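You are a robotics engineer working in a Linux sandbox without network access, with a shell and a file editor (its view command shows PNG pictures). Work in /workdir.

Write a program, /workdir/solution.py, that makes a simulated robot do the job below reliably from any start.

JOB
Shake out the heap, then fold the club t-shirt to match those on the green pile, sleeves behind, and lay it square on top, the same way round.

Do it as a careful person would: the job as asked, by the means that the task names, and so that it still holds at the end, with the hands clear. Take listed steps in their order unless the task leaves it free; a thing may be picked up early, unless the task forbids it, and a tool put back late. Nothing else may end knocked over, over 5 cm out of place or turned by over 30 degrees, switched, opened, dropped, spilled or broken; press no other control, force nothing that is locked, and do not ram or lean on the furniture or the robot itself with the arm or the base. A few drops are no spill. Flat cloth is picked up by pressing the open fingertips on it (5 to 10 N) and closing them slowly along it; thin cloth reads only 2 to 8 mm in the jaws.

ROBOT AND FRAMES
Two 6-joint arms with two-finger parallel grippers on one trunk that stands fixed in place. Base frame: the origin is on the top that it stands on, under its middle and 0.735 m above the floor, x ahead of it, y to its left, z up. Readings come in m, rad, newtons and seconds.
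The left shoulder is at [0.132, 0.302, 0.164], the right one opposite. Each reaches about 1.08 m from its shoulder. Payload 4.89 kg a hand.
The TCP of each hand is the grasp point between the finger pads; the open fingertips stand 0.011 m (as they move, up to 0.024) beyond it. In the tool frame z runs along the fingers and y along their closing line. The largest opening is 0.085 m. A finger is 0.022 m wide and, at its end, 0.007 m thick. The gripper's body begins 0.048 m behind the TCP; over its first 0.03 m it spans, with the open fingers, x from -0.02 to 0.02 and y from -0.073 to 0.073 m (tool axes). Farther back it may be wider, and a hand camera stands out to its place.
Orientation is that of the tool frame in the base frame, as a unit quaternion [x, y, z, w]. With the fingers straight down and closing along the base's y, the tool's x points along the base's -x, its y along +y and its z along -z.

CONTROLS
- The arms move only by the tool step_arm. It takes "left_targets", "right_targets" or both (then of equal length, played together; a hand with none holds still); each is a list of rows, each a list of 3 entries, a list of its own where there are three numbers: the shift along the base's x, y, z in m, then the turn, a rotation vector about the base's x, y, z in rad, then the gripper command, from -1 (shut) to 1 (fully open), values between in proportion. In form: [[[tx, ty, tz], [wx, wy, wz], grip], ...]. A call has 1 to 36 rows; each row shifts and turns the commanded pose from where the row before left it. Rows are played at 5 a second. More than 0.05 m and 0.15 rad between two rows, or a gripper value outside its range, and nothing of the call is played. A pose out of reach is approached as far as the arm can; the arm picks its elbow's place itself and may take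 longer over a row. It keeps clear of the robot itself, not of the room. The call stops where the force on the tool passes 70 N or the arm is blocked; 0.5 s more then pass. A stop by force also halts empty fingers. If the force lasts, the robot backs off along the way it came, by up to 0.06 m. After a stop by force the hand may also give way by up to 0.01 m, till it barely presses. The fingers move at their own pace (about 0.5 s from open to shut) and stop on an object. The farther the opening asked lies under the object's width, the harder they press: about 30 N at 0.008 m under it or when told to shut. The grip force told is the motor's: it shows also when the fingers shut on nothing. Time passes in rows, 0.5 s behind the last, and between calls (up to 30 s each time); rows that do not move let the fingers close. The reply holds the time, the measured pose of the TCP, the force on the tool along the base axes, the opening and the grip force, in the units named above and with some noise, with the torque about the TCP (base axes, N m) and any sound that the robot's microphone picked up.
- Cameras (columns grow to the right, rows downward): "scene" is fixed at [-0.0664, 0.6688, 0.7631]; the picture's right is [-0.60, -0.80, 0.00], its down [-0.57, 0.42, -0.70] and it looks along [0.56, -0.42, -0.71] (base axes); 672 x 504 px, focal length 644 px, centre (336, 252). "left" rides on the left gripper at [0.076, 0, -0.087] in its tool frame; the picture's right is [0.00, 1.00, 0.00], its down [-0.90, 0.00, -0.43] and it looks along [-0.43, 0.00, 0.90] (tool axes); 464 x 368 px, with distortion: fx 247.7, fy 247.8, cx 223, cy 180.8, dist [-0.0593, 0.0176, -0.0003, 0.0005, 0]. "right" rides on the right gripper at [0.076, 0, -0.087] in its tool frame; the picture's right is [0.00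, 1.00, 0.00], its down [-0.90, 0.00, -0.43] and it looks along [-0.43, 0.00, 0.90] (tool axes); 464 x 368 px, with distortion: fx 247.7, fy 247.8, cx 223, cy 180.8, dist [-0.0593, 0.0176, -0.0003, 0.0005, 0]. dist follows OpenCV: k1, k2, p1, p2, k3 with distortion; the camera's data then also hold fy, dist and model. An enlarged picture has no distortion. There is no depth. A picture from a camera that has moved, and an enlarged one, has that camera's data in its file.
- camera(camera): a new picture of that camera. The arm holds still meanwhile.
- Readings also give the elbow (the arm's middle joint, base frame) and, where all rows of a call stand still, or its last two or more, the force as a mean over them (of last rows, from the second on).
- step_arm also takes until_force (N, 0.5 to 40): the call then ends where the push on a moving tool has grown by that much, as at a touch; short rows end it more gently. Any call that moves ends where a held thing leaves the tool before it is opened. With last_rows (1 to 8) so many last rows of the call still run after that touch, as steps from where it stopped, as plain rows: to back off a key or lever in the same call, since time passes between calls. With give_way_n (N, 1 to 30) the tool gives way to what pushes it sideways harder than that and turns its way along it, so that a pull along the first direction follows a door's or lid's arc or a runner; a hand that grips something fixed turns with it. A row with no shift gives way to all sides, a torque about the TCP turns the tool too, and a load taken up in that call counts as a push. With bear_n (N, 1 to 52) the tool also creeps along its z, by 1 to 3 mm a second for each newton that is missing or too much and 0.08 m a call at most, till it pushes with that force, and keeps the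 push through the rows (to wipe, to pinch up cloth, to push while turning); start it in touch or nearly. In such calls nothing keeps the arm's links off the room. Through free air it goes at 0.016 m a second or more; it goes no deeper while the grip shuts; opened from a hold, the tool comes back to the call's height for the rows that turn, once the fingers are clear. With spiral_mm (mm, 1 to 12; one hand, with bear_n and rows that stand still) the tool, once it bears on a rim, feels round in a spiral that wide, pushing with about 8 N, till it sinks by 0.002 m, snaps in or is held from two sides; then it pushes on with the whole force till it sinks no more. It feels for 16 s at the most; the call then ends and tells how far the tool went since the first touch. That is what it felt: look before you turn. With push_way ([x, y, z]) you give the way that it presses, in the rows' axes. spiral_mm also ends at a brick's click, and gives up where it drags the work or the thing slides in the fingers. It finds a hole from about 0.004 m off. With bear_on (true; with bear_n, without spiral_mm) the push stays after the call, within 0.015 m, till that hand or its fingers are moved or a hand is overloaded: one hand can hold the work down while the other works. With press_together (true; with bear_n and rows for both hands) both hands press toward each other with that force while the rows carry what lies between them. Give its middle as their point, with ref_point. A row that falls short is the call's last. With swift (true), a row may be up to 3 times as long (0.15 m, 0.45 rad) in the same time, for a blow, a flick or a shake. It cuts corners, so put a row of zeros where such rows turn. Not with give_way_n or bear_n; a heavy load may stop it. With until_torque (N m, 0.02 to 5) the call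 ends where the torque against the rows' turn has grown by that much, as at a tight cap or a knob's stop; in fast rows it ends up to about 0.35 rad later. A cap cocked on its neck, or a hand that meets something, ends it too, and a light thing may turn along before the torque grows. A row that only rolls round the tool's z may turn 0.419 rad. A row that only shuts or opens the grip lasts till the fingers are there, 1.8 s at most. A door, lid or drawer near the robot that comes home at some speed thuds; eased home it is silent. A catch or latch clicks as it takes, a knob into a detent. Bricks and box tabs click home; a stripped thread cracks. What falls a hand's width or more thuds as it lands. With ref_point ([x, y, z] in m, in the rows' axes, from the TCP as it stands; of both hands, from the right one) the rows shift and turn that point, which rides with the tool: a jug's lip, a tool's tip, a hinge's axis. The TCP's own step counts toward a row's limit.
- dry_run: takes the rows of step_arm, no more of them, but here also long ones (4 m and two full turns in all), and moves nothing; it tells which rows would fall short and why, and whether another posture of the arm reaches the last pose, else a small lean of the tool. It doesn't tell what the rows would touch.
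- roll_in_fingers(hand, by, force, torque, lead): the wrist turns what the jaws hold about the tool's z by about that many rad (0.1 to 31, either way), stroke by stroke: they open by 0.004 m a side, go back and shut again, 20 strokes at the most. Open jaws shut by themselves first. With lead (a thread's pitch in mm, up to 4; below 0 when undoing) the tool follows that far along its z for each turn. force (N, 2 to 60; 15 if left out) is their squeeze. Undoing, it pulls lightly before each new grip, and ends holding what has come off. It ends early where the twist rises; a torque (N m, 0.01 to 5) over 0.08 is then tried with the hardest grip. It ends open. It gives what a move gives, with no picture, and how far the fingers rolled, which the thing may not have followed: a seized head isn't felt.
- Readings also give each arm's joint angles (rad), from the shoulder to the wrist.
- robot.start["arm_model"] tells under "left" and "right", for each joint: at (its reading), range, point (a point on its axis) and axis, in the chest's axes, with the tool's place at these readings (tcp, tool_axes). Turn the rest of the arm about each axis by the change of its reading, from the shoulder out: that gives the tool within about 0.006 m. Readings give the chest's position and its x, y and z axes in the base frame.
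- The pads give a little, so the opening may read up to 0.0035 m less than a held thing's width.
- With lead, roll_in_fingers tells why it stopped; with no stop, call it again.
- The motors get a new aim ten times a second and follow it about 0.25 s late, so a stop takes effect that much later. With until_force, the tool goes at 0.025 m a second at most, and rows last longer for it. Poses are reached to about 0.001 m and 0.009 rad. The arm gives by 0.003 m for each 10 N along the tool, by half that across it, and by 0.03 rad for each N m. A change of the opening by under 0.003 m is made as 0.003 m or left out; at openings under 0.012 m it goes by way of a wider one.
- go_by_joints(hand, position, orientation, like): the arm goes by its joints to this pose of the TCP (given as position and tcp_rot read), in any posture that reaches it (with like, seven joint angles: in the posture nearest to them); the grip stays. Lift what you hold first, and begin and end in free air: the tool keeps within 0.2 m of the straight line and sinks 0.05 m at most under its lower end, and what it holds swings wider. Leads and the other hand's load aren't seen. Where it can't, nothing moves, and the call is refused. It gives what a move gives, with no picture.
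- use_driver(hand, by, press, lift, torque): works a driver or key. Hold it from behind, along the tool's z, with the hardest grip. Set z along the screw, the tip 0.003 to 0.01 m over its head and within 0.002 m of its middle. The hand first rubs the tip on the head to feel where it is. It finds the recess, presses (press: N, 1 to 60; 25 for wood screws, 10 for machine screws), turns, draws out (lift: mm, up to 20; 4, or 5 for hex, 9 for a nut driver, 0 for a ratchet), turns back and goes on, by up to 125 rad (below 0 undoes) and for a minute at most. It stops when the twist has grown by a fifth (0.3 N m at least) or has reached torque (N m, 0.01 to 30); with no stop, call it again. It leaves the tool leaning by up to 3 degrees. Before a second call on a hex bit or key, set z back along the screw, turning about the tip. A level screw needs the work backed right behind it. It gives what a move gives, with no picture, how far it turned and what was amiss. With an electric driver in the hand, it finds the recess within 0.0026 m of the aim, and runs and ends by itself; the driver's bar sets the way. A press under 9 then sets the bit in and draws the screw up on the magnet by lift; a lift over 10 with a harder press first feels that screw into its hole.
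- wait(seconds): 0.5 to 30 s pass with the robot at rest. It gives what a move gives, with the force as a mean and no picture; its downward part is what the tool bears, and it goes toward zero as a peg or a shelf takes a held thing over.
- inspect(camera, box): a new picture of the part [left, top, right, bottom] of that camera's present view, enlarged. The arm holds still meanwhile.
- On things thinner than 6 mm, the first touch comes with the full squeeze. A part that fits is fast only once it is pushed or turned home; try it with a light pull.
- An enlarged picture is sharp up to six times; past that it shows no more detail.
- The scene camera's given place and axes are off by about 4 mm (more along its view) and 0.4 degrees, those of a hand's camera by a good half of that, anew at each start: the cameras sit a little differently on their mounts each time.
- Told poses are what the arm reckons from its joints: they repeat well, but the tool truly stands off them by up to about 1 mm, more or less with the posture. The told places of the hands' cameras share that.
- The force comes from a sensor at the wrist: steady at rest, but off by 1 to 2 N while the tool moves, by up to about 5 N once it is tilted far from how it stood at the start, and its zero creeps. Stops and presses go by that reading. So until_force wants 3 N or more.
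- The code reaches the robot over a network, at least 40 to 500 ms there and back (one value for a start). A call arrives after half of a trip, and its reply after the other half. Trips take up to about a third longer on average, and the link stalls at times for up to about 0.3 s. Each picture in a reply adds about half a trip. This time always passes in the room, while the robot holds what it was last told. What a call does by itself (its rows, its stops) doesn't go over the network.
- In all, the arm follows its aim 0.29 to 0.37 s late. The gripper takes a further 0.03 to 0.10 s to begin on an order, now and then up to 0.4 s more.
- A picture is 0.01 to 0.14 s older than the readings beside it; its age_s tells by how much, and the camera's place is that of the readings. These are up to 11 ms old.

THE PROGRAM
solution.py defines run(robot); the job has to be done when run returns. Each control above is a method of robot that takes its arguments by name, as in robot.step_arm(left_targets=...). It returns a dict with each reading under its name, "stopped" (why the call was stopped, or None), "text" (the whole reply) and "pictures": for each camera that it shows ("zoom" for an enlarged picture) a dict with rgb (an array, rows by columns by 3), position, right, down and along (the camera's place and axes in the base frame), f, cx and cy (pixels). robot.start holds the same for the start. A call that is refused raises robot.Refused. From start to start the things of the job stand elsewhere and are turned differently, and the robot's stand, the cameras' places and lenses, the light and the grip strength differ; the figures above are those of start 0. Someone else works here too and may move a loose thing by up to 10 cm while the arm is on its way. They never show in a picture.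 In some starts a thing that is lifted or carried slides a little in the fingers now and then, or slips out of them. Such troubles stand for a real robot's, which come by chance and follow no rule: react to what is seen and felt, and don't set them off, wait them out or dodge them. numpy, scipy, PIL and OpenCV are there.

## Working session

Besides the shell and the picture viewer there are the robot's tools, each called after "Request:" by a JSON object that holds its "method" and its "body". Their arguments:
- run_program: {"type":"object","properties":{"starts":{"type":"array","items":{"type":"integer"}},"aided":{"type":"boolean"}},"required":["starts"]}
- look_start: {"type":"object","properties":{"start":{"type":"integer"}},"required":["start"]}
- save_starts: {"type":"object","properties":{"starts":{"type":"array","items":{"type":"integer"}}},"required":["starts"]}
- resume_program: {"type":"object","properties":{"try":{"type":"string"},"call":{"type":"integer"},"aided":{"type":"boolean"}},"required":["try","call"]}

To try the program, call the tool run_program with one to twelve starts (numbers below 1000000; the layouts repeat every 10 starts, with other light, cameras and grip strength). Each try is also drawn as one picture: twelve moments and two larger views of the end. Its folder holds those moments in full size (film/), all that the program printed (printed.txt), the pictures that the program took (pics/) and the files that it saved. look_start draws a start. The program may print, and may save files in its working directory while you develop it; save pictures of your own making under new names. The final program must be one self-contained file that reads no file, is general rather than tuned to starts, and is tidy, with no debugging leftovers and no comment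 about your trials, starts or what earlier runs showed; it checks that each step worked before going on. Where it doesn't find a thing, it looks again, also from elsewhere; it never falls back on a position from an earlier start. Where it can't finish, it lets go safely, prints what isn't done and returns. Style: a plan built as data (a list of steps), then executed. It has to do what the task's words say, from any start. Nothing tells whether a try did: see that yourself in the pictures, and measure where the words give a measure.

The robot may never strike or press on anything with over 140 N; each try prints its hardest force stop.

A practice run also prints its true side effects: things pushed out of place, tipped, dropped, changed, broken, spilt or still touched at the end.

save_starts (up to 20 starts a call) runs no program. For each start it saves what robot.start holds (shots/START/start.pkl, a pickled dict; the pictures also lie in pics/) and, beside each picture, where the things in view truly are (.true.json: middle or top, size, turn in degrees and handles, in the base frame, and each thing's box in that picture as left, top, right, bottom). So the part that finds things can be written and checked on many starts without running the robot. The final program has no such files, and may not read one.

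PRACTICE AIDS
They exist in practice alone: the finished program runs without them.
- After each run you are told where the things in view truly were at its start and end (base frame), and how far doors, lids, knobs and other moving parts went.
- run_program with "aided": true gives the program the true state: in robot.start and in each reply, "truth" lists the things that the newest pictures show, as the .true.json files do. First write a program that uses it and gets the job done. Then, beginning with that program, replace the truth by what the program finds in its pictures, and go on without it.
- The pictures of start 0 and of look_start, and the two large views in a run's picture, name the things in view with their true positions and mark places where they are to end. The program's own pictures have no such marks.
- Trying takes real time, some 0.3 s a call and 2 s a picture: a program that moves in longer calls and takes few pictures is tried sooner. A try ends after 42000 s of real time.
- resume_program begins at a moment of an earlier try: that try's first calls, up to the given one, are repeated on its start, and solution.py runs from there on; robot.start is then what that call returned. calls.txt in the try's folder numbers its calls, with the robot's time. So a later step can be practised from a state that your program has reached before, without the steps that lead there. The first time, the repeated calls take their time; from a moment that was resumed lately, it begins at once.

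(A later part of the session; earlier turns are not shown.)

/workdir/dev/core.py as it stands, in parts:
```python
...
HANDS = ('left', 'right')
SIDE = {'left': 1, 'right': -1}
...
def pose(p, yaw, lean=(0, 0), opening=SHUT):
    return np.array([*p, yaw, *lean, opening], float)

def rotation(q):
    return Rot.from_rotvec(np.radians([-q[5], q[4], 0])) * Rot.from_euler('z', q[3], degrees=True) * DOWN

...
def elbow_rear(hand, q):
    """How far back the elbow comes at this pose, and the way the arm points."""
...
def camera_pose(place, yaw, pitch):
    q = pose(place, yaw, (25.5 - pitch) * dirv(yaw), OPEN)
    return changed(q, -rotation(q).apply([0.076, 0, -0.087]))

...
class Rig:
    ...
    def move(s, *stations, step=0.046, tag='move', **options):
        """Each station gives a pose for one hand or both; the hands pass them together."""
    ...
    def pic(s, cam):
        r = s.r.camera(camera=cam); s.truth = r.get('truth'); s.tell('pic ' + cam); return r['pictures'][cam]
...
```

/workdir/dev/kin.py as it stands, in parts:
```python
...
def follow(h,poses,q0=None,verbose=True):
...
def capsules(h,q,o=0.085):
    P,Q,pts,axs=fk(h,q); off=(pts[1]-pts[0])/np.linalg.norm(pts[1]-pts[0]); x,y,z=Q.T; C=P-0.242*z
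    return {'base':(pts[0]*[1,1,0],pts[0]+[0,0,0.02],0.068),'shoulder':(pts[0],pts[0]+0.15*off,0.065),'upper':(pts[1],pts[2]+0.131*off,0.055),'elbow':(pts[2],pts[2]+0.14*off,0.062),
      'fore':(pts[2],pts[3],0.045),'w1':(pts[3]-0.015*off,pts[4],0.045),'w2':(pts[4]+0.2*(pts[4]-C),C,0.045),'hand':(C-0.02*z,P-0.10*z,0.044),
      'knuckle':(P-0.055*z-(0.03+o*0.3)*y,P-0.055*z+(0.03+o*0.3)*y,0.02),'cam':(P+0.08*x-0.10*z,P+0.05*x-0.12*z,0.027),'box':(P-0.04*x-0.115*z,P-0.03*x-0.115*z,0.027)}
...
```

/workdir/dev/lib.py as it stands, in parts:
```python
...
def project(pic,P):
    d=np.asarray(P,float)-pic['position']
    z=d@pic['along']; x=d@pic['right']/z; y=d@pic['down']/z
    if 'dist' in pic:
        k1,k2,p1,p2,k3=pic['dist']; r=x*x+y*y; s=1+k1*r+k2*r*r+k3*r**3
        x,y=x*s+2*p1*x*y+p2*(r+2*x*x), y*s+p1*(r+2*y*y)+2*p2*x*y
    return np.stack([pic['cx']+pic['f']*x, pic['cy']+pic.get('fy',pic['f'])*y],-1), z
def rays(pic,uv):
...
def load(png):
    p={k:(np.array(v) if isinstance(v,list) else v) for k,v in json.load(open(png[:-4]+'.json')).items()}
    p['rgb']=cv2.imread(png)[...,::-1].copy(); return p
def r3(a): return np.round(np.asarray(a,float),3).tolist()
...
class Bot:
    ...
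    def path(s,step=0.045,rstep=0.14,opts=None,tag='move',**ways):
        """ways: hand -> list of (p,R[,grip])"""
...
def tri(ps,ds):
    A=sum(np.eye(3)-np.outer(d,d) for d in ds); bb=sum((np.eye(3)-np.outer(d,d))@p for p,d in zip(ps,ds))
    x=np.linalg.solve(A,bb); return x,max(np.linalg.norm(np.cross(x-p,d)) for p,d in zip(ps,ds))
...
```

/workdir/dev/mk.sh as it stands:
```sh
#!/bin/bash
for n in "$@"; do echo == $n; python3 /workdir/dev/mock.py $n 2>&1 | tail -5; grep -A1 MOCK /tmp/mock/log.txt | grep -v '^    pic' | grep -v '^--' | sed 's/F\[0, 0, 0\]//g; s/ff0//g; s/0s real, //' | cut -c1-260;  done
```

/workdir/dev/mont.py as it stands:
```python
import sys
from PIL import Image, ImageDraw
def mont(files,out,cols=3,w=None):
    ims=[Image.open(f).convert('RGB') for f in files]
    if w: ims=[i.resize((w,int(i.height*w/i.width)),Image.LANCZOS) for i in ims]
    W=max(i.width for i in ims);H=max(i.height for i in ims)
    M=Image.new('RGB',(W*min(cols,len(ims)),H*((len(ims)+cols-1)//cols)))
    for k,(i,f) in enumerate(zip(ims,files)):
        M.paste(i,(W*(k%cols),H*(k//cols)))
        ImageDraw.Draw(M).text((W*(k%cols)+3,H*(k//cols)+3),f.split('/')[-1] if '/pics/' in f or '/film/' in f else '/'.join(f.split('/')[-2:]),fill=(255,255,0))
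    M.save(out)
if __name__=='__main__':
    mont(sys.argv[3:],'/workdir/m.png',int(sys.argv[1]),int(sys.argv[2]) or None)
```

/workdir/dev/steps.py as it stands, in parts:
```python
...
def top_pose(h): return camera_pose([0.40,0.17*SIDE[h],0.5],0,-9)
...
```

View /workdir/m.png

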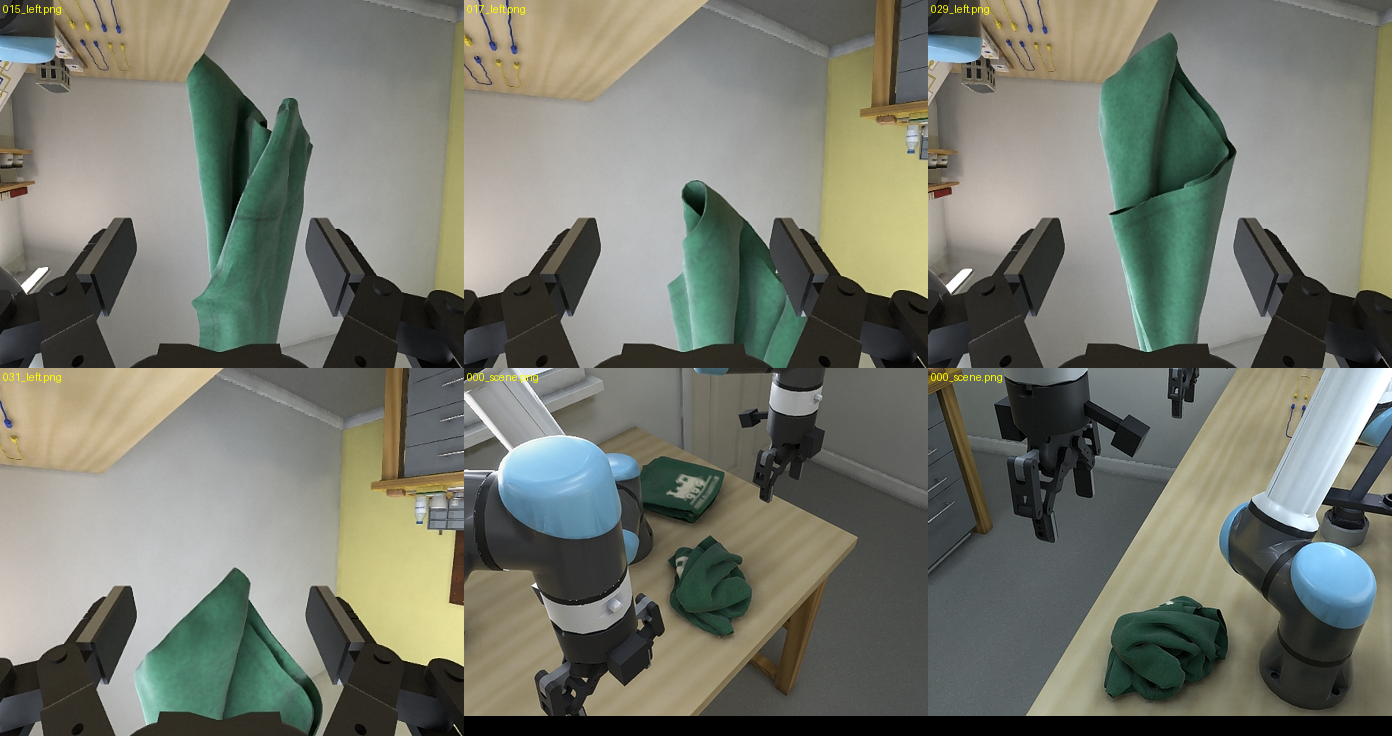

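```bash
cd /workdir && python3 - <<'E'
import sys,re; sys.path.insert(0,'dev')
from core import *
import kin
for p,o in (([-.02,-.195,.182],[43,3,4]),([-.017,-.198,.29],[47,3,4]),([-.002,-.189,.182],[45,3,3]),([-.021,-.204,.3],[43,6,5]),([.006,-.163,.209],[-28,1,-2]),([-.004,-.162,.17],[26,0,-2]),([.016,-.161,.143],[28,0,-1]),([.002,-.175,.264],[28,1,-1]),([-.067,-.198,.16],[48,0,0]),([-.05,-.18,.04],[48,0,0])):
    q=pose(p,o[0],o[1:]); j=kin.follow('right',[(q[:3],rotation(q))],verbose=False); C=kin.capsules('right',j)
    print(p,np.round(j[[0,1,3]],2),'elbow',np.round(C['elbow'][0],3),np.round(C['elbow'][1],3),round(elbow_rear('right',q)[0],3))
E
for s in 3 0; do grep -E "hung|taken|^D|take " runs/009_start$s/log.txt | cut -c1-200; done
```

```text
[-0.02, -0.195, 0.182] [ 1.28 -0.7   2.42] elbow [-0.026 -0.682  0.488] [-0.16  -0.641  0.488] -0.221
[-0.017, -0.198, 0.29] [ 1.26 -0.72  2.15] elbow [-0.032 -0.684  0.484] [-0.165 -0.642  0.484] -0.226
[-0.002, -0.189, 0.182] [ 1.2  -0.71  2.43] elbow [-0.047 -0.677  0.485] [-0.178 -0.627  0.485] -0.238
[-0.021, -0.204, 0.3] [ 1.22 -0.72  2.12] elbow [-0.044 -0.682  0.482] [-0.175 -0.634  0.482] -0.236
[0.006, -0.163, 0.209] [ 1.21 -0.7   2.38] elbow [-0.043 -0.675  0.488] [-0.174 -0.625  0.488] -0.235
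[-0.004, -0.162, 0.17] [ 1.27 -0.66  2.47] elbow [-0.023 -0.668  0.499] [-0.157 -0.627  0.499] -0.218
[0.016, -0.161, 0.143] [ 1.2  -0.63  2.52] elbow [-0.038 -0.651  0.507] [-0.168 -0.6    0.507] -0.229
[0.002, -0.175, 0.264] [ 1.22 -0.73  2.24] elbow [-0.045 -0.684  0.48 ] [-0.176 -0.635  0.48 ] -0.237
[-0.067, -0.198, 0.16] [ 1.54 -0.66  2.48] elbow [ 0.045 -0.682  0.499] [-0.095 -0.677  0.499] -0.156
[-0.05, -0.18, 0.04] [ 1.47 -0.35  2.72] elbow [ 0.038 -0.564  0.563] [-0.101 -0.55   0.563] -0.162
    hung [[.309,.162,.506],[.355,.283,.315],[.37,.232,.322],[.378,.236,.752]] [.27,.209,.536] .1 .81
[c9 249s 26.5] take  r:[.391,.274,.336][54,-42,-56] F[.5,1.1,1.2] o.0072
    taken [[.303,.179,.503],[.402,.316,.322],[.39,.267,.319],[.378,.234,.752]] [.269,.22,.534] .11 .809
D 0.467
[c14 422s 39.2] take  l:[.419,-.232,.33][-51,-44,55] F[.4,-1.2,.3] o.0029
    taken [[.432,-.251,.312],[.355,-.167,.47],[.334,-.244,.789],[.427,-.22,.4]] [.368,-.17,.671] .09 .85
D 0.474
[c19 613s 55.6] take  r:[.432,.235,.352][50,-45,-53] F[.4,.7,.5] o.0036
    taken [[.361,.237,.775],[.313,.276,.547],[.433,.21,.333],[.325,.256,.466]] [.392,.29,.362] .09 .822
D 0.456
[c24 790s 68.5] take  l:[.447,-.201,.357][-48,-47,52] F[1.0,-1.5,-1.0] o.0029
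    taken [[.453,-.208,.337],[.329,-.285,.503],[.327,-.261,.794],[.409,-.279,.403]] [.313,-.282,.665] .09 .854
D 0.454
[c29 946s 84.4] take  r:[.355,.144,.365][53,-43,-56] F[.4,.7,.7] o.0068
    taken [[.349,.24,.78],[.33,.25,.544],[.362,.124,.345],[.331,.24,.465]] [.405,.279,.367] .08 .831
D 0.445
    hung [[.288,.201,.507],[.396,.247,.324],[.369,.241,.327],[.35,.239,.774]] [.27,.214,.539] .11 .814
[c9 221s 25.7] take  r:[.366,.263,.342][55,-40,-57] F[-3.3,6.9,-.8] o.0036
    taken [[.291,.209,.505],[.404,.291,.325],[.379,.278,.324],[.351,.24,.773]] [.272,.22,.538] .11 .814
D 0.457
[c14 444s 42.4] take  l:[.37,-.262,.308][-56,-40,57] F[-1.1,-.3,-1.6] o.0028
    taken [[.369,-.26,.287],[.29,-.223,.473],[.358,-.24,.776],[.427,-.234,.341]] [.36,-.177,.607] .08 .825
D 0.492
[c19 617s 59.7] take  r:[.421,.241,.298][50,-45,-54] F[-3.8,7.4,-1.3] o.0028
    taken [[.338,.241,.786],[.309,.301,.518],[.436,.258,.277],[.362,.25,.473]] [.414,.279,.357] .1 .824
D 0.507
[c24 746s 72.2] take  l:[.398,-.177,.311][-52,-43,55] F[-.8,.0,-2.1] o.0
    taken [[.449,-.23,.289],[.307,-.19,.47],[.36,-.238,.77],[.322,-.224,.404]] [.316,-.266,.687] .08 .826
[c30 900s 89.1] take  l:[.445,-.239,.312][-49,-46,53] F[-1.4,.3,-1.7] o.0041
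    taken [[.463,-.257,.3],[.309,-.196,.47],[.36,-.238,.77],[.324,-.228,.403]] [.316,-.266,.687] .08 .826
D 0.496
[c35 1044s 106.2] take  r:[.389,.258,.311][54,-41,-56] F[-3.8,7.0,-.7] o.0377
    taken [[.366,.239,.778],[.292,.218,.556],[.377,.257,.3],[.35,.242,.495]] [.342,.221,.372] .08 .827
D 0.49
```

```bash
cd /workdir && python3 dev/mont.py 5 280 $(ls runs/009_start3/pics/*t.png | grep -v '000_\|002_' | head -10) $(ls runs/009_start0/pics/*t.png | grep -v '000_\|002_' | head -10)
```

```text
(no output)
```

View /workdir/m.png

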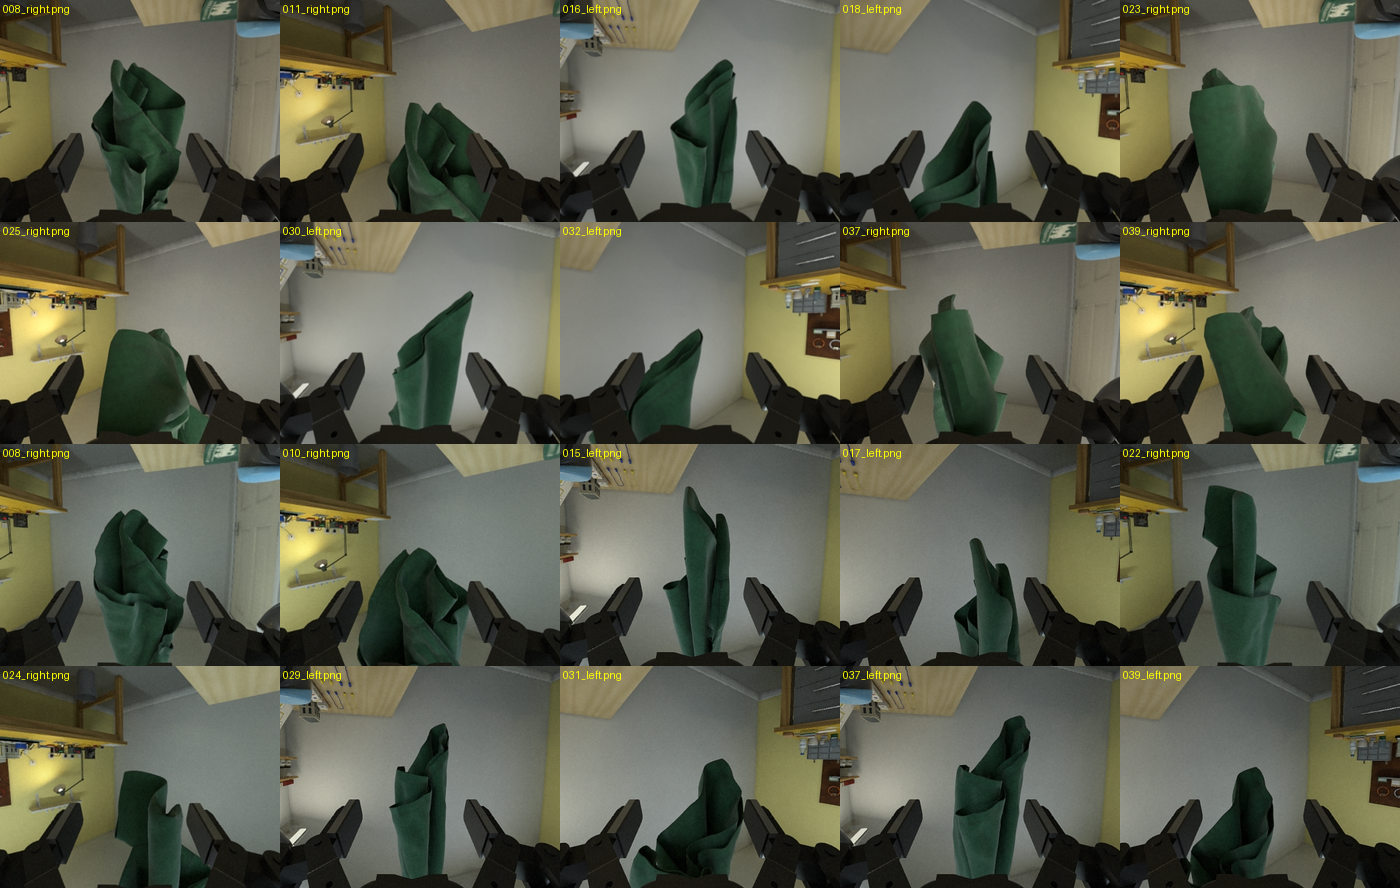

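```bash
cd /workdir && grep -A9 "^\[c29 " runs/009_start3/log.txt | cut -c1-230; echo; grep -A10 "^\[c35 " runs/009_start0/log.txt | cut -c1-230; echo; sed -n '1,40p' runs/009_start4/log.txt | grep -v pic | cut -c1-200;  cat runs/009_start3/printed.txt; cat runs/009_start0/calls.txt | sed -n '30,42p'
```

```text
[c29 946s 84.4] take  r:[.355,.144,.365][53,-43,-56] F[.4,.7,.7] o.0068
    taken [[.349,.24,.78],[.33,.25,.544],[.362,.124,.345],[.331,.24,.465]] [.405,.279,.367] .08 .831
D 0.445
[c30 1027s 91.2] swap  l:[.296,-.06,.429][-74,-20,67] F[.1,-1.2,-.8] o.0853 r:[.35,-.241,.801][9,-37,-6] F[.3,.2,-.7] o.0068
[c31 1092s 95.9] move  l:[.33,.212,.58][-90,0,10] F[-.6,-1.5,-.9] o.0 r:[.331,-.212,.581][90,0,-10] F[-.5,-.5,-.5] o.0043
[c32 1117s 97.8] stretch  l:[.33,.242,.579][-90,0,10] F[.3,-1.8,-.5] o.0 r:[.33,-.242,.581][90,0,-10] F[-.9,.2,-.7] o.0043
w 0.476
[c33 1129s 98.8] move  l:[.33,.239,.581][-90,0,10] F[-.9,-1.5,-.4] o.0 r:[.33,-.238,.58][90,0,-10] F[-.3,.1,-1.5] o.0043
[c34 1175s 102.1] shake  l:[.331,.238,.58][-90,0,10] F[-.3,-.9,-.3] o.0 r:[.331,-.238,.58][90,0,-10] F[-.1,-.1,-.8] o.0043
    shaken [[.33,-.152,.092],[.385,-.245,.259],[.348,-.26,.58],[.402,-.219,.18]] [.339,-.256,.43] .08 .636

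[c35 1044s 106.2] take  r:[.389,.258,.311][54,-41,-56] F[-3.8,7.0,-.7] o.0377
    taken [[.366,.239,.778],[.292,.218,.556],[.377,.257,.3],[.35,.242,.495]] [.342,.221,.372] .08 .827
D 0.49
[c36 1127s 113.3] swap  l:[.296,-.059,.428][-74,-20,67] F[-.7,-.2,-2.1] o.0848 r:[.35,-.24,.801][9,-38,-6] F[-.8,3.5,-2.0] o.0372
[c37 1180s 118.0] move  l:[.33,.235,.579][-90,0,10] F[.3,-1.0,.0] o.0 r:[.33,-.235,.579][90,0,-10] F[-1.1,-.2,-.9] o.0377
[c38 1201s 120.0] stretch  l:[.33,.264,.579][-90,0,10] F[-.3,-.9,.4] o.0 r:[.33,-.264,.579][90,0,-10] F[-.6,1.4,-.9] o.0377
w 0.52
[c39 1211s 121.1] move  l:[.33,.26,.581][-90,0,10] F[.1,.2,-.5] o.0 r:[.33,-.26,.58][90,0,-10] F[-.7,-.1,-1.1] o.0377
[c40 1233s 123.6] shake  l:[.329,.26,.58][-90,0,10] F[-.1,-.7,.3] o.0 r:[.33,-.26,.58][90,0,-10] F[-.8,.5,-1.1] o.0377
    shaken [[.321,-.223,.087],[.319,-.282,.218],[.321,-.274,.582],[.261,-.185,.316]] [.325,-.231,.593] .08 .631
[c41 1309s 131.5] lay  l:[.299,.207,.04][-132,0,0] F[.4,-.7,-.3] o.0 r:[-.05,-.18,.04][48,0,0] F[.5,.0,-1.2] o.0377

[c1 3s 3.7] move  l:[.329,.499,.35][0,25,0] F[.0,.4,-.5] o.0853 r:[.298,.059,.428][74,-20,-67] F[-3.3,2.4,1.5] o.0853
[c3 11s 8.4] down  l:[.322,.54,.03][97,0,0] F[.6,.4,.6] o.0592
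[c4 163s 21.1] press  l:[.322,.54,.024][97,0,0] F[-.4,-.9,7.2] o.0069
    pinched [[.286,.364,.002],[.326,.436,.005],[.383,.443,.001],[.216,.377,.001]] [.319,.544,.011] .17 .088
[c5 237s 26.7] move  l:[.35,.24,.798][-9,-37,6] F[1.3,-.4,-.1] o.0064
    hung [[.282,.262,.363],[.295,.286,.383],[.334,.175,.593],[.37,.23,.545]] [.363,.24,.792] .09 .808
[c7 267s 29.0] move  r:[.216,.163,.385][63,-32,-62] F[-3.9,2.4,2.2] o.0853
    tip [0.268, 0.263, 0.363] [0.295, 0.298, 0.363] [0.269, 0.253, 0.362] 0.0024
[c9 314s 32.9] take  r:[.27,.255,.375][62,-33,-62] F[-4.0,3.0,2.0] o.0024
    taken [[.28,.272,.362],[.294,.3,.383],[.34,.176,.593],[.372,.236,.544]] [.363,.24,.792] .09 .807
D 0.43
[c10 391s 39.6] swap  l:[.297,-.059,.428][-73,-20,67] F[-1.1,-1.7,-1.6] o.0853 r:[.35,-.24,.8][9,-38,-6] F[-1.2,2.6,.7] o.0024
[c12 410s 42.0] move  l:[.333,-.136,.291][-52,-44,56] F[-.3,-1.2,-.4] o.0853
    tip [0.403, -0.225, 0.27] [0.401, -0.217, 0.263] [0.41, -0.232, 0.265] 0.003
[c14 490s 50.2] take  l:[.413,-.232,.28][-51,-43,55] F[.3,-1.1,-.3] o.0036
    taken [[.36,-.239,.78],[.403,-.331,.497],[.42,-.281,.256],[.436,-.175,.445]] [.329,-.245,.325] .09 .808
D 0.524
[c15 547s 55.0] move  l:[.329,.253,.58][-90,0,10] F[.8,-1.0,-.4] o.0036 r:[.33,-.252,.58][90,0,-10] F[-.6,.6,-.4] o.0024
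[c16 571s 57.0] stretch  l:[.33,.282,.579][-90,0,10] F[.7,-3.2,-.8] o.0036 r:[.33,-.282,.58][90,0,-10] F[-.4,2.7,-.1] o.0024
w 0.556
[c17 586s 58.2] move  l:[.33,.279,.58][-90,0,10] F[.4,-1.5,-.9] o.0036 r:[.33,-.277,.58][90,0,-9] F[-1.0,1.7,.6] o.0024
[c18 617s 60.7] shake  l:[.33,.278,.58][-90,0,10] F[.7,-1.4,-1.2] o.0036 r:[.329,-.278,.581][90,0,-10] F[-.7,1.7,.0] o.0024
    shaken [[.33,-.278,.558],[.211,.002,.436],[.317,.28,.523],[.357,.098,.543]] [.338,.213,.495] .2 .629
[c19 702s 67.9] lay  l:[.321,.232,.041][-132,0,0] F[.3,-.1,.3] o.0036 r:[-.049,-.181,.039][48,0,0] F[.4,.8,-.7] o.0024
    laid [[-.051,-.184,.017],[.278,-.147,.002],[.345,.231,.001],[.23,.064,.019]] [.323,.143,.004] .39 .088
[c20 726s 70.4] letgo  l:[.338,.252,.16][-132,0,0] F[.7,.1,-.4] o.0304 r:[-.066,-.199,.159][48,0,0] F[.3,-.3,-1.0] o.0304
[c21 729s 72.9] top STOP stopped in row 5 (right hand): the arm was blocked (upper arm on something outside); the c l:[.346,.242,.186][-117,4,0] F[.9,.2,-.1] o.042 r:[-.015,-.196,.184][43,3,5] F[-1.1,
   SHORT left 0.222 2.091
   SHORT right 0.474 0.908
side right has hem 47
[c24 748s 77.6] down  l:[.214,.095,.03][-75,0,0] F[-.2,.4,9.9] o.0461 r:[-.029,-.16,.028][22,0,0] F[-.2,.4,.0] o.0448
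[c25 864s 85.3] press  l:[.214,.094,.033][-75,0,0] F[-.4,-1.1,6.5] o.0043 r:[-.029,-.159,.027][22,0,-1] F[.3,.7,8.9] o.0041
    pinched [[-.039,-.164,.019],[.28,-.145,.002],[.348,.233,.002],[.217,.075,.028]] [.327,.146,.003] .43 .04
not flat
30 89.1 s step_arm
31 96.1 s step_arm
32 96.3 s camera
33 98.1 s step_arm
34 98.3 s camera
35 106.2 s step_arm
36 113.3 s step_arm
37 118.0 s step_arm
38 120.0 s step_arm
39 121.1 s step_arm
40 123.6 s step_arm
41 131.5 s step_arm
42 138.5 s step_arm
```

```bash
cd /workdir && ls runs/009_start{1,8,5,4}/pics/ | tr '\n' ' '; python3 dev/mont.py 3 464 runs/009_start1/pics/052_scene.png runs/009_start8/pics/*scene.png  runs/009_start1/pics/043_left.png runs/009_start1/pics/044_right.png
```

```text
runs/009_start1/pics/: 000_left.json 000_left.png 000_right.json 000_right.png 000_scene.json 000_scene.png 002_left.json 002_left.png 008_right.json 008_right.png 010_right.json 010_right.png 015_left.json 015_left.png 017_left.json 017_left.png 022_right.json 022_right.png 024_right.json 024_right.png 029_left.json 029_left.png 031_left.json 031_left.png 043_left.json 043_left.png 044_right.json 044_right.png 052_scene.json 052_scene.png 057_left.json 057_left.png 058_right.json 058_right.png 066_scene.json 066_scene.png 071_left.json 071_left.png 072_right.json 072_right.png 077_scene.json 077_scene.png 080_left.json 080_left.png 081_right.json 081_right.png 086_scene.json 086_scene.png 089_left.json 089_left.png 090_right.json 090_right.png 095_scene.json 095_scene.png 099_left.json 099_left.png 100_right.json 100_right.png 103_left.json 103_left.png 109_scene.json 109_scene.png 111_scene.json 111_scene.png 114_left.json 114_left.png  runs/009_start4/pics/: 000_left.json 000_left.png 000_right.json 000_right.png 000_scene.json 000_scene.png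 002_left.json 002_left.png 009_right.json 009_right.png 011_right.json 011_right.png 016_left.json 016_left.png 018_left.json 018_left.png 030_left.json 030_left.png 032_right.json 032_right.png 039_scene.json 039_scene.png 044_left.json 044_left.png 045_right.json 045_right.png  runs/009_start5/pics/: 000_left.json 000_left.png 000_right.json 000_right.png 000_scene.json 000_scene.png 002_left.json 002_left.png 008_right.json 008_right.png 010_right.json 010_right.png 015_left.json 015_left.png 017_left.json 017_left.png 030_left.json 030_left.png 031_right.json 031_right.png 037_scene.json 037_scene.png 042_left.json 042_left.png 043_right.json 043_right.png 050_scene.json 050_scene.png 055_left.json 055_left.png 056_right.json 056_right.png  runs/009_start8/pics/: 000_left.json 000_left.png 000_right.json 000_right.png 000_scene.json 000_scene.png 002_left.json 002_left.png 008_right.json 008_right.png 011_right.json 011_right.png 015_left.json 015_left.png 017_left.json 017_left.png 029_left.json 029_left.png 030_right.json 030_right.png 037_scene.json 037_scene.png 042_left.json 042_left.png 043_right.json 043_right.png 050_scene.json 050_scene.png 055_left.json 055_left.png 056_right.json 056_right.png 
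```

View /workdir/m.png

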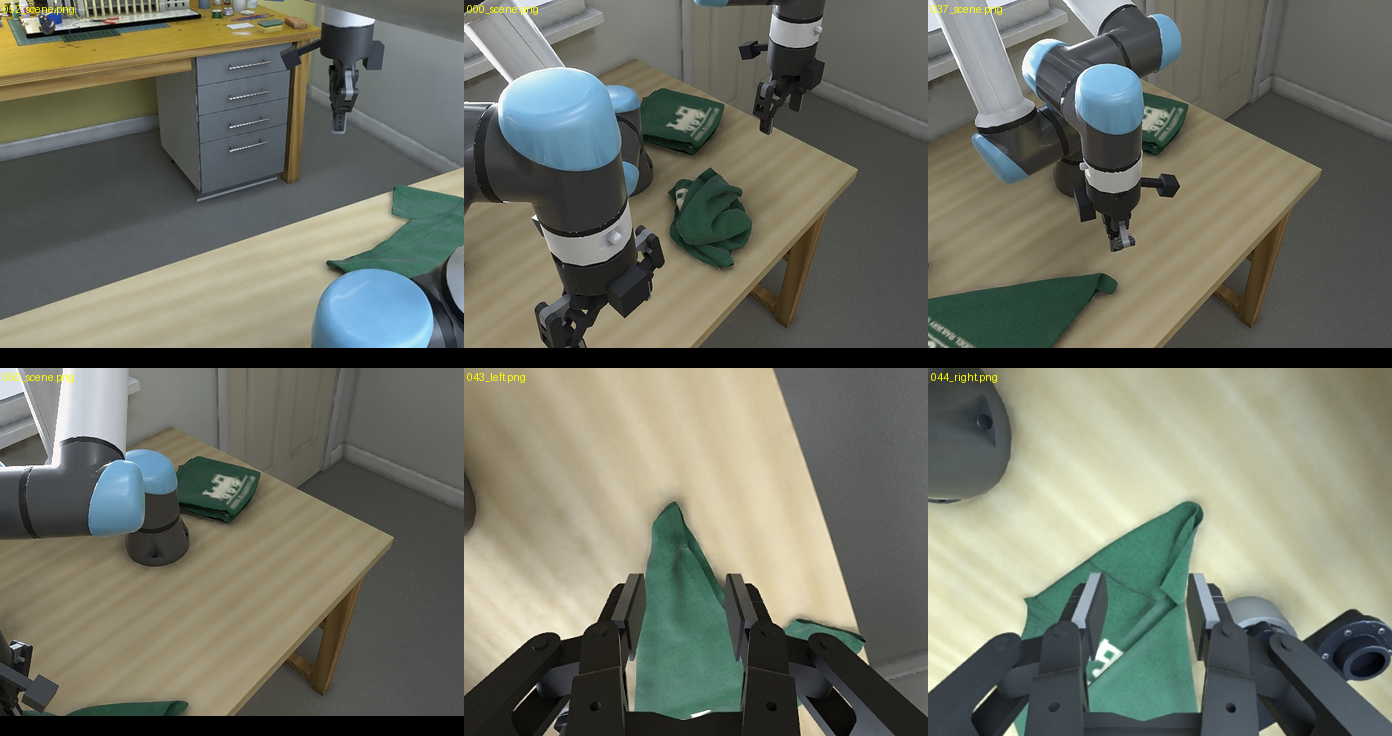

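```bash
cd /workdir && cp solution.py dev/exp009.py && cat > solution.py <<'E'
import sys; sys.path.insert(0,'/workdir/dev')
from steps import *
def run(robot):
    b=Rig(robot)
    b.move({h:top_pose(h) for h in HANDS})
    for y,z,yaw,pitch in ((0.25,0.55,0,-55),(0.62,0.55,0,-62),(0.62,0.35,0,-75),(0.85,0.6,-20,-65)):
        b.move({h:camera_pose([0.42,y*SIDE[h],z],-yaw*SIDE[h],pitch) for h in HANDS})
        for h in HANDS: b.pic(h)
E
bash dev/mk.sh 1 0; cat /tmp/mock/log.txt | grep '^\[' | cut -c1-200
```

```text
== 1
   MOCK near {'left.cam-fore': -0.024, 'right.cam-fore': -0.023}
[c5 0s 8.2] move  l:[.336,.62,.47][0,87,0] F[0,0,0] o.085 r:[.336,-.62,.47][0,87,0] F[0,0,0] o.085
   MOCK near {'left.cam-fore': -0.017, 'right.cam-fore': -0.017}
[c8 0s 10.6] move  l:[.321,.62,.291][0,100,0] F[0,0,0] o.085 r:[.321,-.62,.291][0,100,0] F[0,0,0] o.085
   MOCK left err 0.167 jump 0.53
   MOCK right err 0.168 jump 0.53
   MOCK near {'left.cam-fore': -0.027, 'right.cam-fore': -0.027, 'left.hand-fore': -0.041, 'left.knuckle-fore': -0.034, 'right.hand-fore': -0.04, 'right.knuckle-fore': -0.034, 'left.box-fore': -0.017, 'right.box-fore': -0.017}
[c11 0s 13.6] move  l:[.369,.866,.454][0,108,32] F[0,0,0] o.085 r:[.369,-.867,.454][0,108,-32] F[0,0,0] o.085
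== 0
   MOCK near {'left.cam-fore': -0.024, 'right.cam-fore': -0.023}
[c5 0s 7.8] move  l:[.336,.62,.47][0,87,0] F[0,0,0] o.085 r:[.336,-.62,.47][0,87,0] F[0,0,0] o.085
   MOCK near {'left.cam-fore': -0.017, 'right.cam-fore': -0.017}
[c8 0s 10.2] move  l:[.321,.62,.291][0,100,0] F[0,0,0] o.085 r:[.321,-.62,.291][0,100,0] F[0,0,0] o.085
   MOCK left err 0.167 jump 0.53
   MOCK right err 0.168 jump 0.53
   MOCK near {'left.cam-fore': -0.027, 'right.cam-fore': -0.027, 'left.hand-fore': -0.041, 'left.knuckle-fore': -0.034, 'right.hand-fore': -0.04, 'right.knuckle-fore': -0.034, 'left.box-fore': -0.017, 'right.box-fore': -0.017}
[c11 0s 13.2] move  l:[.369,.866,.454][0,108,32] F[0,0,0] o.085 r:[.369,-.867,.454][0,108,-32] F[0,0,0] o.085
[c1 0s 2.4] move  l:[.413,.17,.385][0,35,0] F[0,0,0] o.085 r:[.413,-.17,.385][0,35,0] F[0,0,0] o.085
[c2 0s 4.4] move  l:[.347,.25,.461][0,81,0] F[0,0,0] o.085 r:[.347,-.25,.461][0,81,0] F[0,0,0] o.085
[c5 0s 7.8] move  l:[.336,.62,.47][0,87,0] F[0,0,0] o.085 r:[.336,-.62,.47][0,87,0] F[0,0,0] o.085
[c8 0s 10.2] move  l:[.321,.62,.291][0,100,0] F[0,0,0] o.085 r:[.321,-.62,.291][0,100,0] F[0,0,0] o.085
[c11 0s 13.2] move  l:[.369,.866,.454][0,108,32] F[0,0,0] o.085 r:[.369,-.867,.454][0,108,-32] F[0,0,0] o.085
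```

```bash
cd /workdir && cat > solution.py <<'E'
import sys; sys.path.insert(0,'/workdir/dev')
from steps import *
def run(robot):
    b=Rig(robot)
    b.move({h:top_pose(h) for h in HANDS})
    for x,y,z,yaw,pitch in ((0.42,0.25,0.55,0,-40),(0.42,0.62,0.5,90,0),(0.40,0.62,0.55,178,75),(0.40,0.8,0.5,195,80),(0.3,0.8,0.3,195,85)):
        b.move({h:camera_pose([x,y*SIDE[h],z],yaw*SIDE[h],pitch) for h in HANDS})
        if yaw!=90:
            for h in HANDS: b.pic(h)
E
bash dev/mk.sh 1 0
```

```text
== 1
== 0
```

Request:
{"method": "run_program", "body": {"starts": [0,17]}}

```text
start 0: the program ran to its end; ended at 18 s after 14 calls; force stops 0; side effects: none; picture: runs/010_start0/film.png
truly, at the start (base frame, m): green club t-shirt middle [0.289, 0.454, 0.03], its own corners (two of the hem, then the upper outer ends) [[0.24, 0.516, 0.002], [0.264, 0.437, 0.005], [0.229, 0.392, 0.001], [0.298, 0.558, 0.001]], the middle of its top edge [0.354, 0.375, 0.009], 17% lying open
truly, at the end (base frame, m): green club t-shirt middle [0.289, 0.454, 0.03], its own corners (two of the hem, then the upper outer ends) [[0.24, 0.516, 0.002], [0.264, 0.437, 0.005], [0.229, 0.392, 0.001], [0.298, 0.558, 0.001]], the middle of its top edge [0.354, 0.375, 0.009], 17% lying open; folded green t-shirt middle [0.057, 0.632, 0.031], turned 92.0 degrees

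start 17: the program ran to its end; ended at 19 s after 14 calls; force stops 0; side effects: none; picture: runs/010_start17/film.png
truly, at the start (base frame, m): green club t-shirt middle [0.296, 0.457, 0.03], its own corners (two of the hem, then the upper outer ends) [[0.329, 0.53, 0.002], [0.27, 0.472, 0.005], [0.213, 0.483, 0.001], [0.393, 0.496, 0.001]], the middle of its top edge [0.255, 0.364, 0.009], 18% lying open
truly, at the end (base frame, m): green club t-shirt middle [0.296, 0.457, 0.03], its own corners (two of the hem, then the upper outer ends) [[0.329, 0.53, 0.002], [0.27, 0.472, 0.005], [0.213, 0.483, 0.001], [0.393, 0.496, 0.001]], the middle of its top edge [0.255, 0.364, 0.009], 18% lying open; folded green t-shirt middle [0.012, 0.671, 0.031], turned 94.0 degrees
```

```bash
cd /workdir; ls runs/010_start0/pics/*.png | tr '\n' ' '; python3 - <<'E'
import sys,glob; sys.path.insert(0,'dev')
from lib import *
ims=[]
for f in sorted(glob.glob('runs/010_start0/pics/*t.png'))[2:]:
    p=load(f); im=p['rgb'][...,::-1].copy()
    for P,c in (([-0.17,-0.63,0.49],(0,0,255)),([-0.22,-0.63,0.49],(255,0,0))):
        uv,d=project(p,P)
        if d>0: cv2.circle(im,tuple(int(v) for v in uv),3,c,-1)
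    cv2.putText(im,f[-13:],(3,12),0,0.45,(0,255,255)); ims.append(im)
cv2.imwrite('m.png',np.vstack([np.hstack(ims[0::2]),np.hstack(ims[1::2])]))
E
```

```text
runs/010_start0/pics/000_left.png runs/010_start0/pics/000_right.png runs/010_start0/pics/000_scene.png runs/010_start0/pics/003_left.png runs/010_start0/pics/004_right.png runs/010_start0/pics/008_left.png runs/010_start0/pics/009_right.png runs/010_start0/pics/012_left.png runs/010_start0/pics/013_right.png runs/010_start0/pics/015_left.png runs/010_start0/pics/016_right.png 
```

View /workdir/m.png

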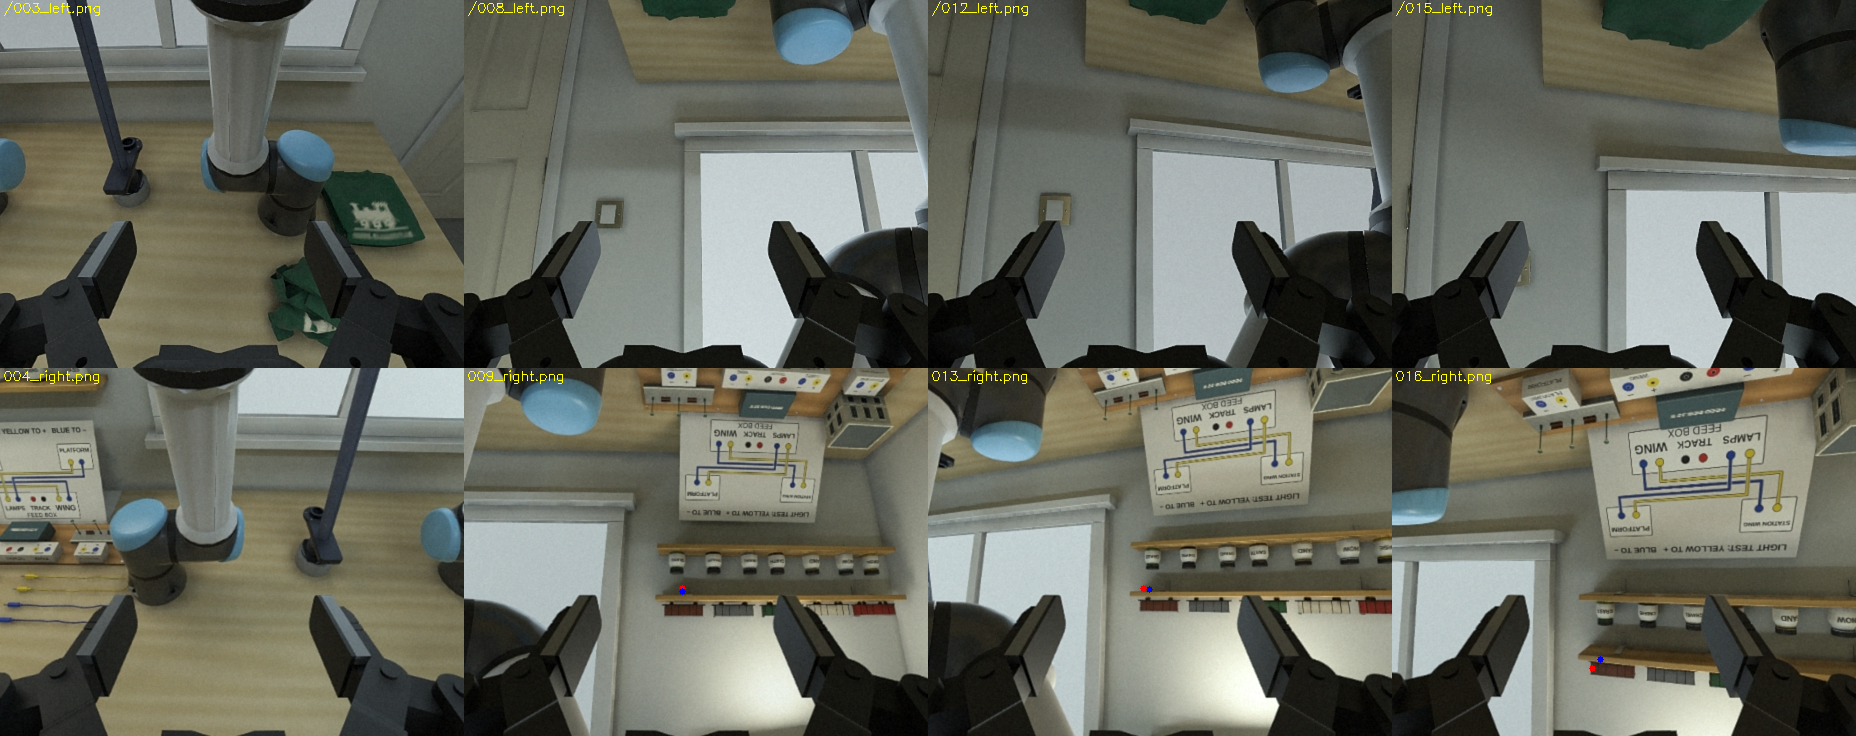

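```bash
cd /workdir && python3 - <<'E'
import sys,glob; sys.path.insert(0,'dev')
from lib import *
def T(*obs):
    P=[load(f'runs/010_start0/pics/{n}.png') for n,_ in obs]
    x,e=tri([p['position'] for p in P],[rays(p,np.array(o[1],float)) for p,o in zip(P,obs)]); return r3(x),round(e,3)
print('upper shelf',T(('009_right',(193,231)),('013_right',(202,226)),('016_right',(187,291))))
print('lower shelf',T(('009_right',(193,181)),('013_right',(203,179)),('016_right',(187,231))))
print('sill right',T(('009_right',(170,133)),('013_right',(187,133)),('016_right',(168,169))))
print('sill left',T(('008_left',(211,129)),('012_left',(201,126)),('015_left',(206,163))))
print('switch',T(('008_left',(145,213)),('012_left',(126,209))))
print('table corner',T(('008_left',(173,79)),('012_left',(157,61)),('015_left',(151,85))))
print('frame',T(('008_left',(237,154)),('012_left',(225,150)),('015_left',(234,191))))
E
```

```text
upper shelf ([-0.254, -0.565, 0.505], np.float64(0.002))
lower shelf ([-0.27, -0.559, 0.368], np.float64(0.002))
sill right ([-0.312, -0.482, 0.204], np.float64(0.004))
sill left ([-0.3, 0.683, 0.204], np.float64(0.003))
switch ([-0.349, 0.887, 0.457], np.float64(0.001))
table corner ([-0.312, 0.821, 0.006], np.float64(0.005))
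frame ([-0.328, 0.601, 0.271], np.float64(0.003))
```

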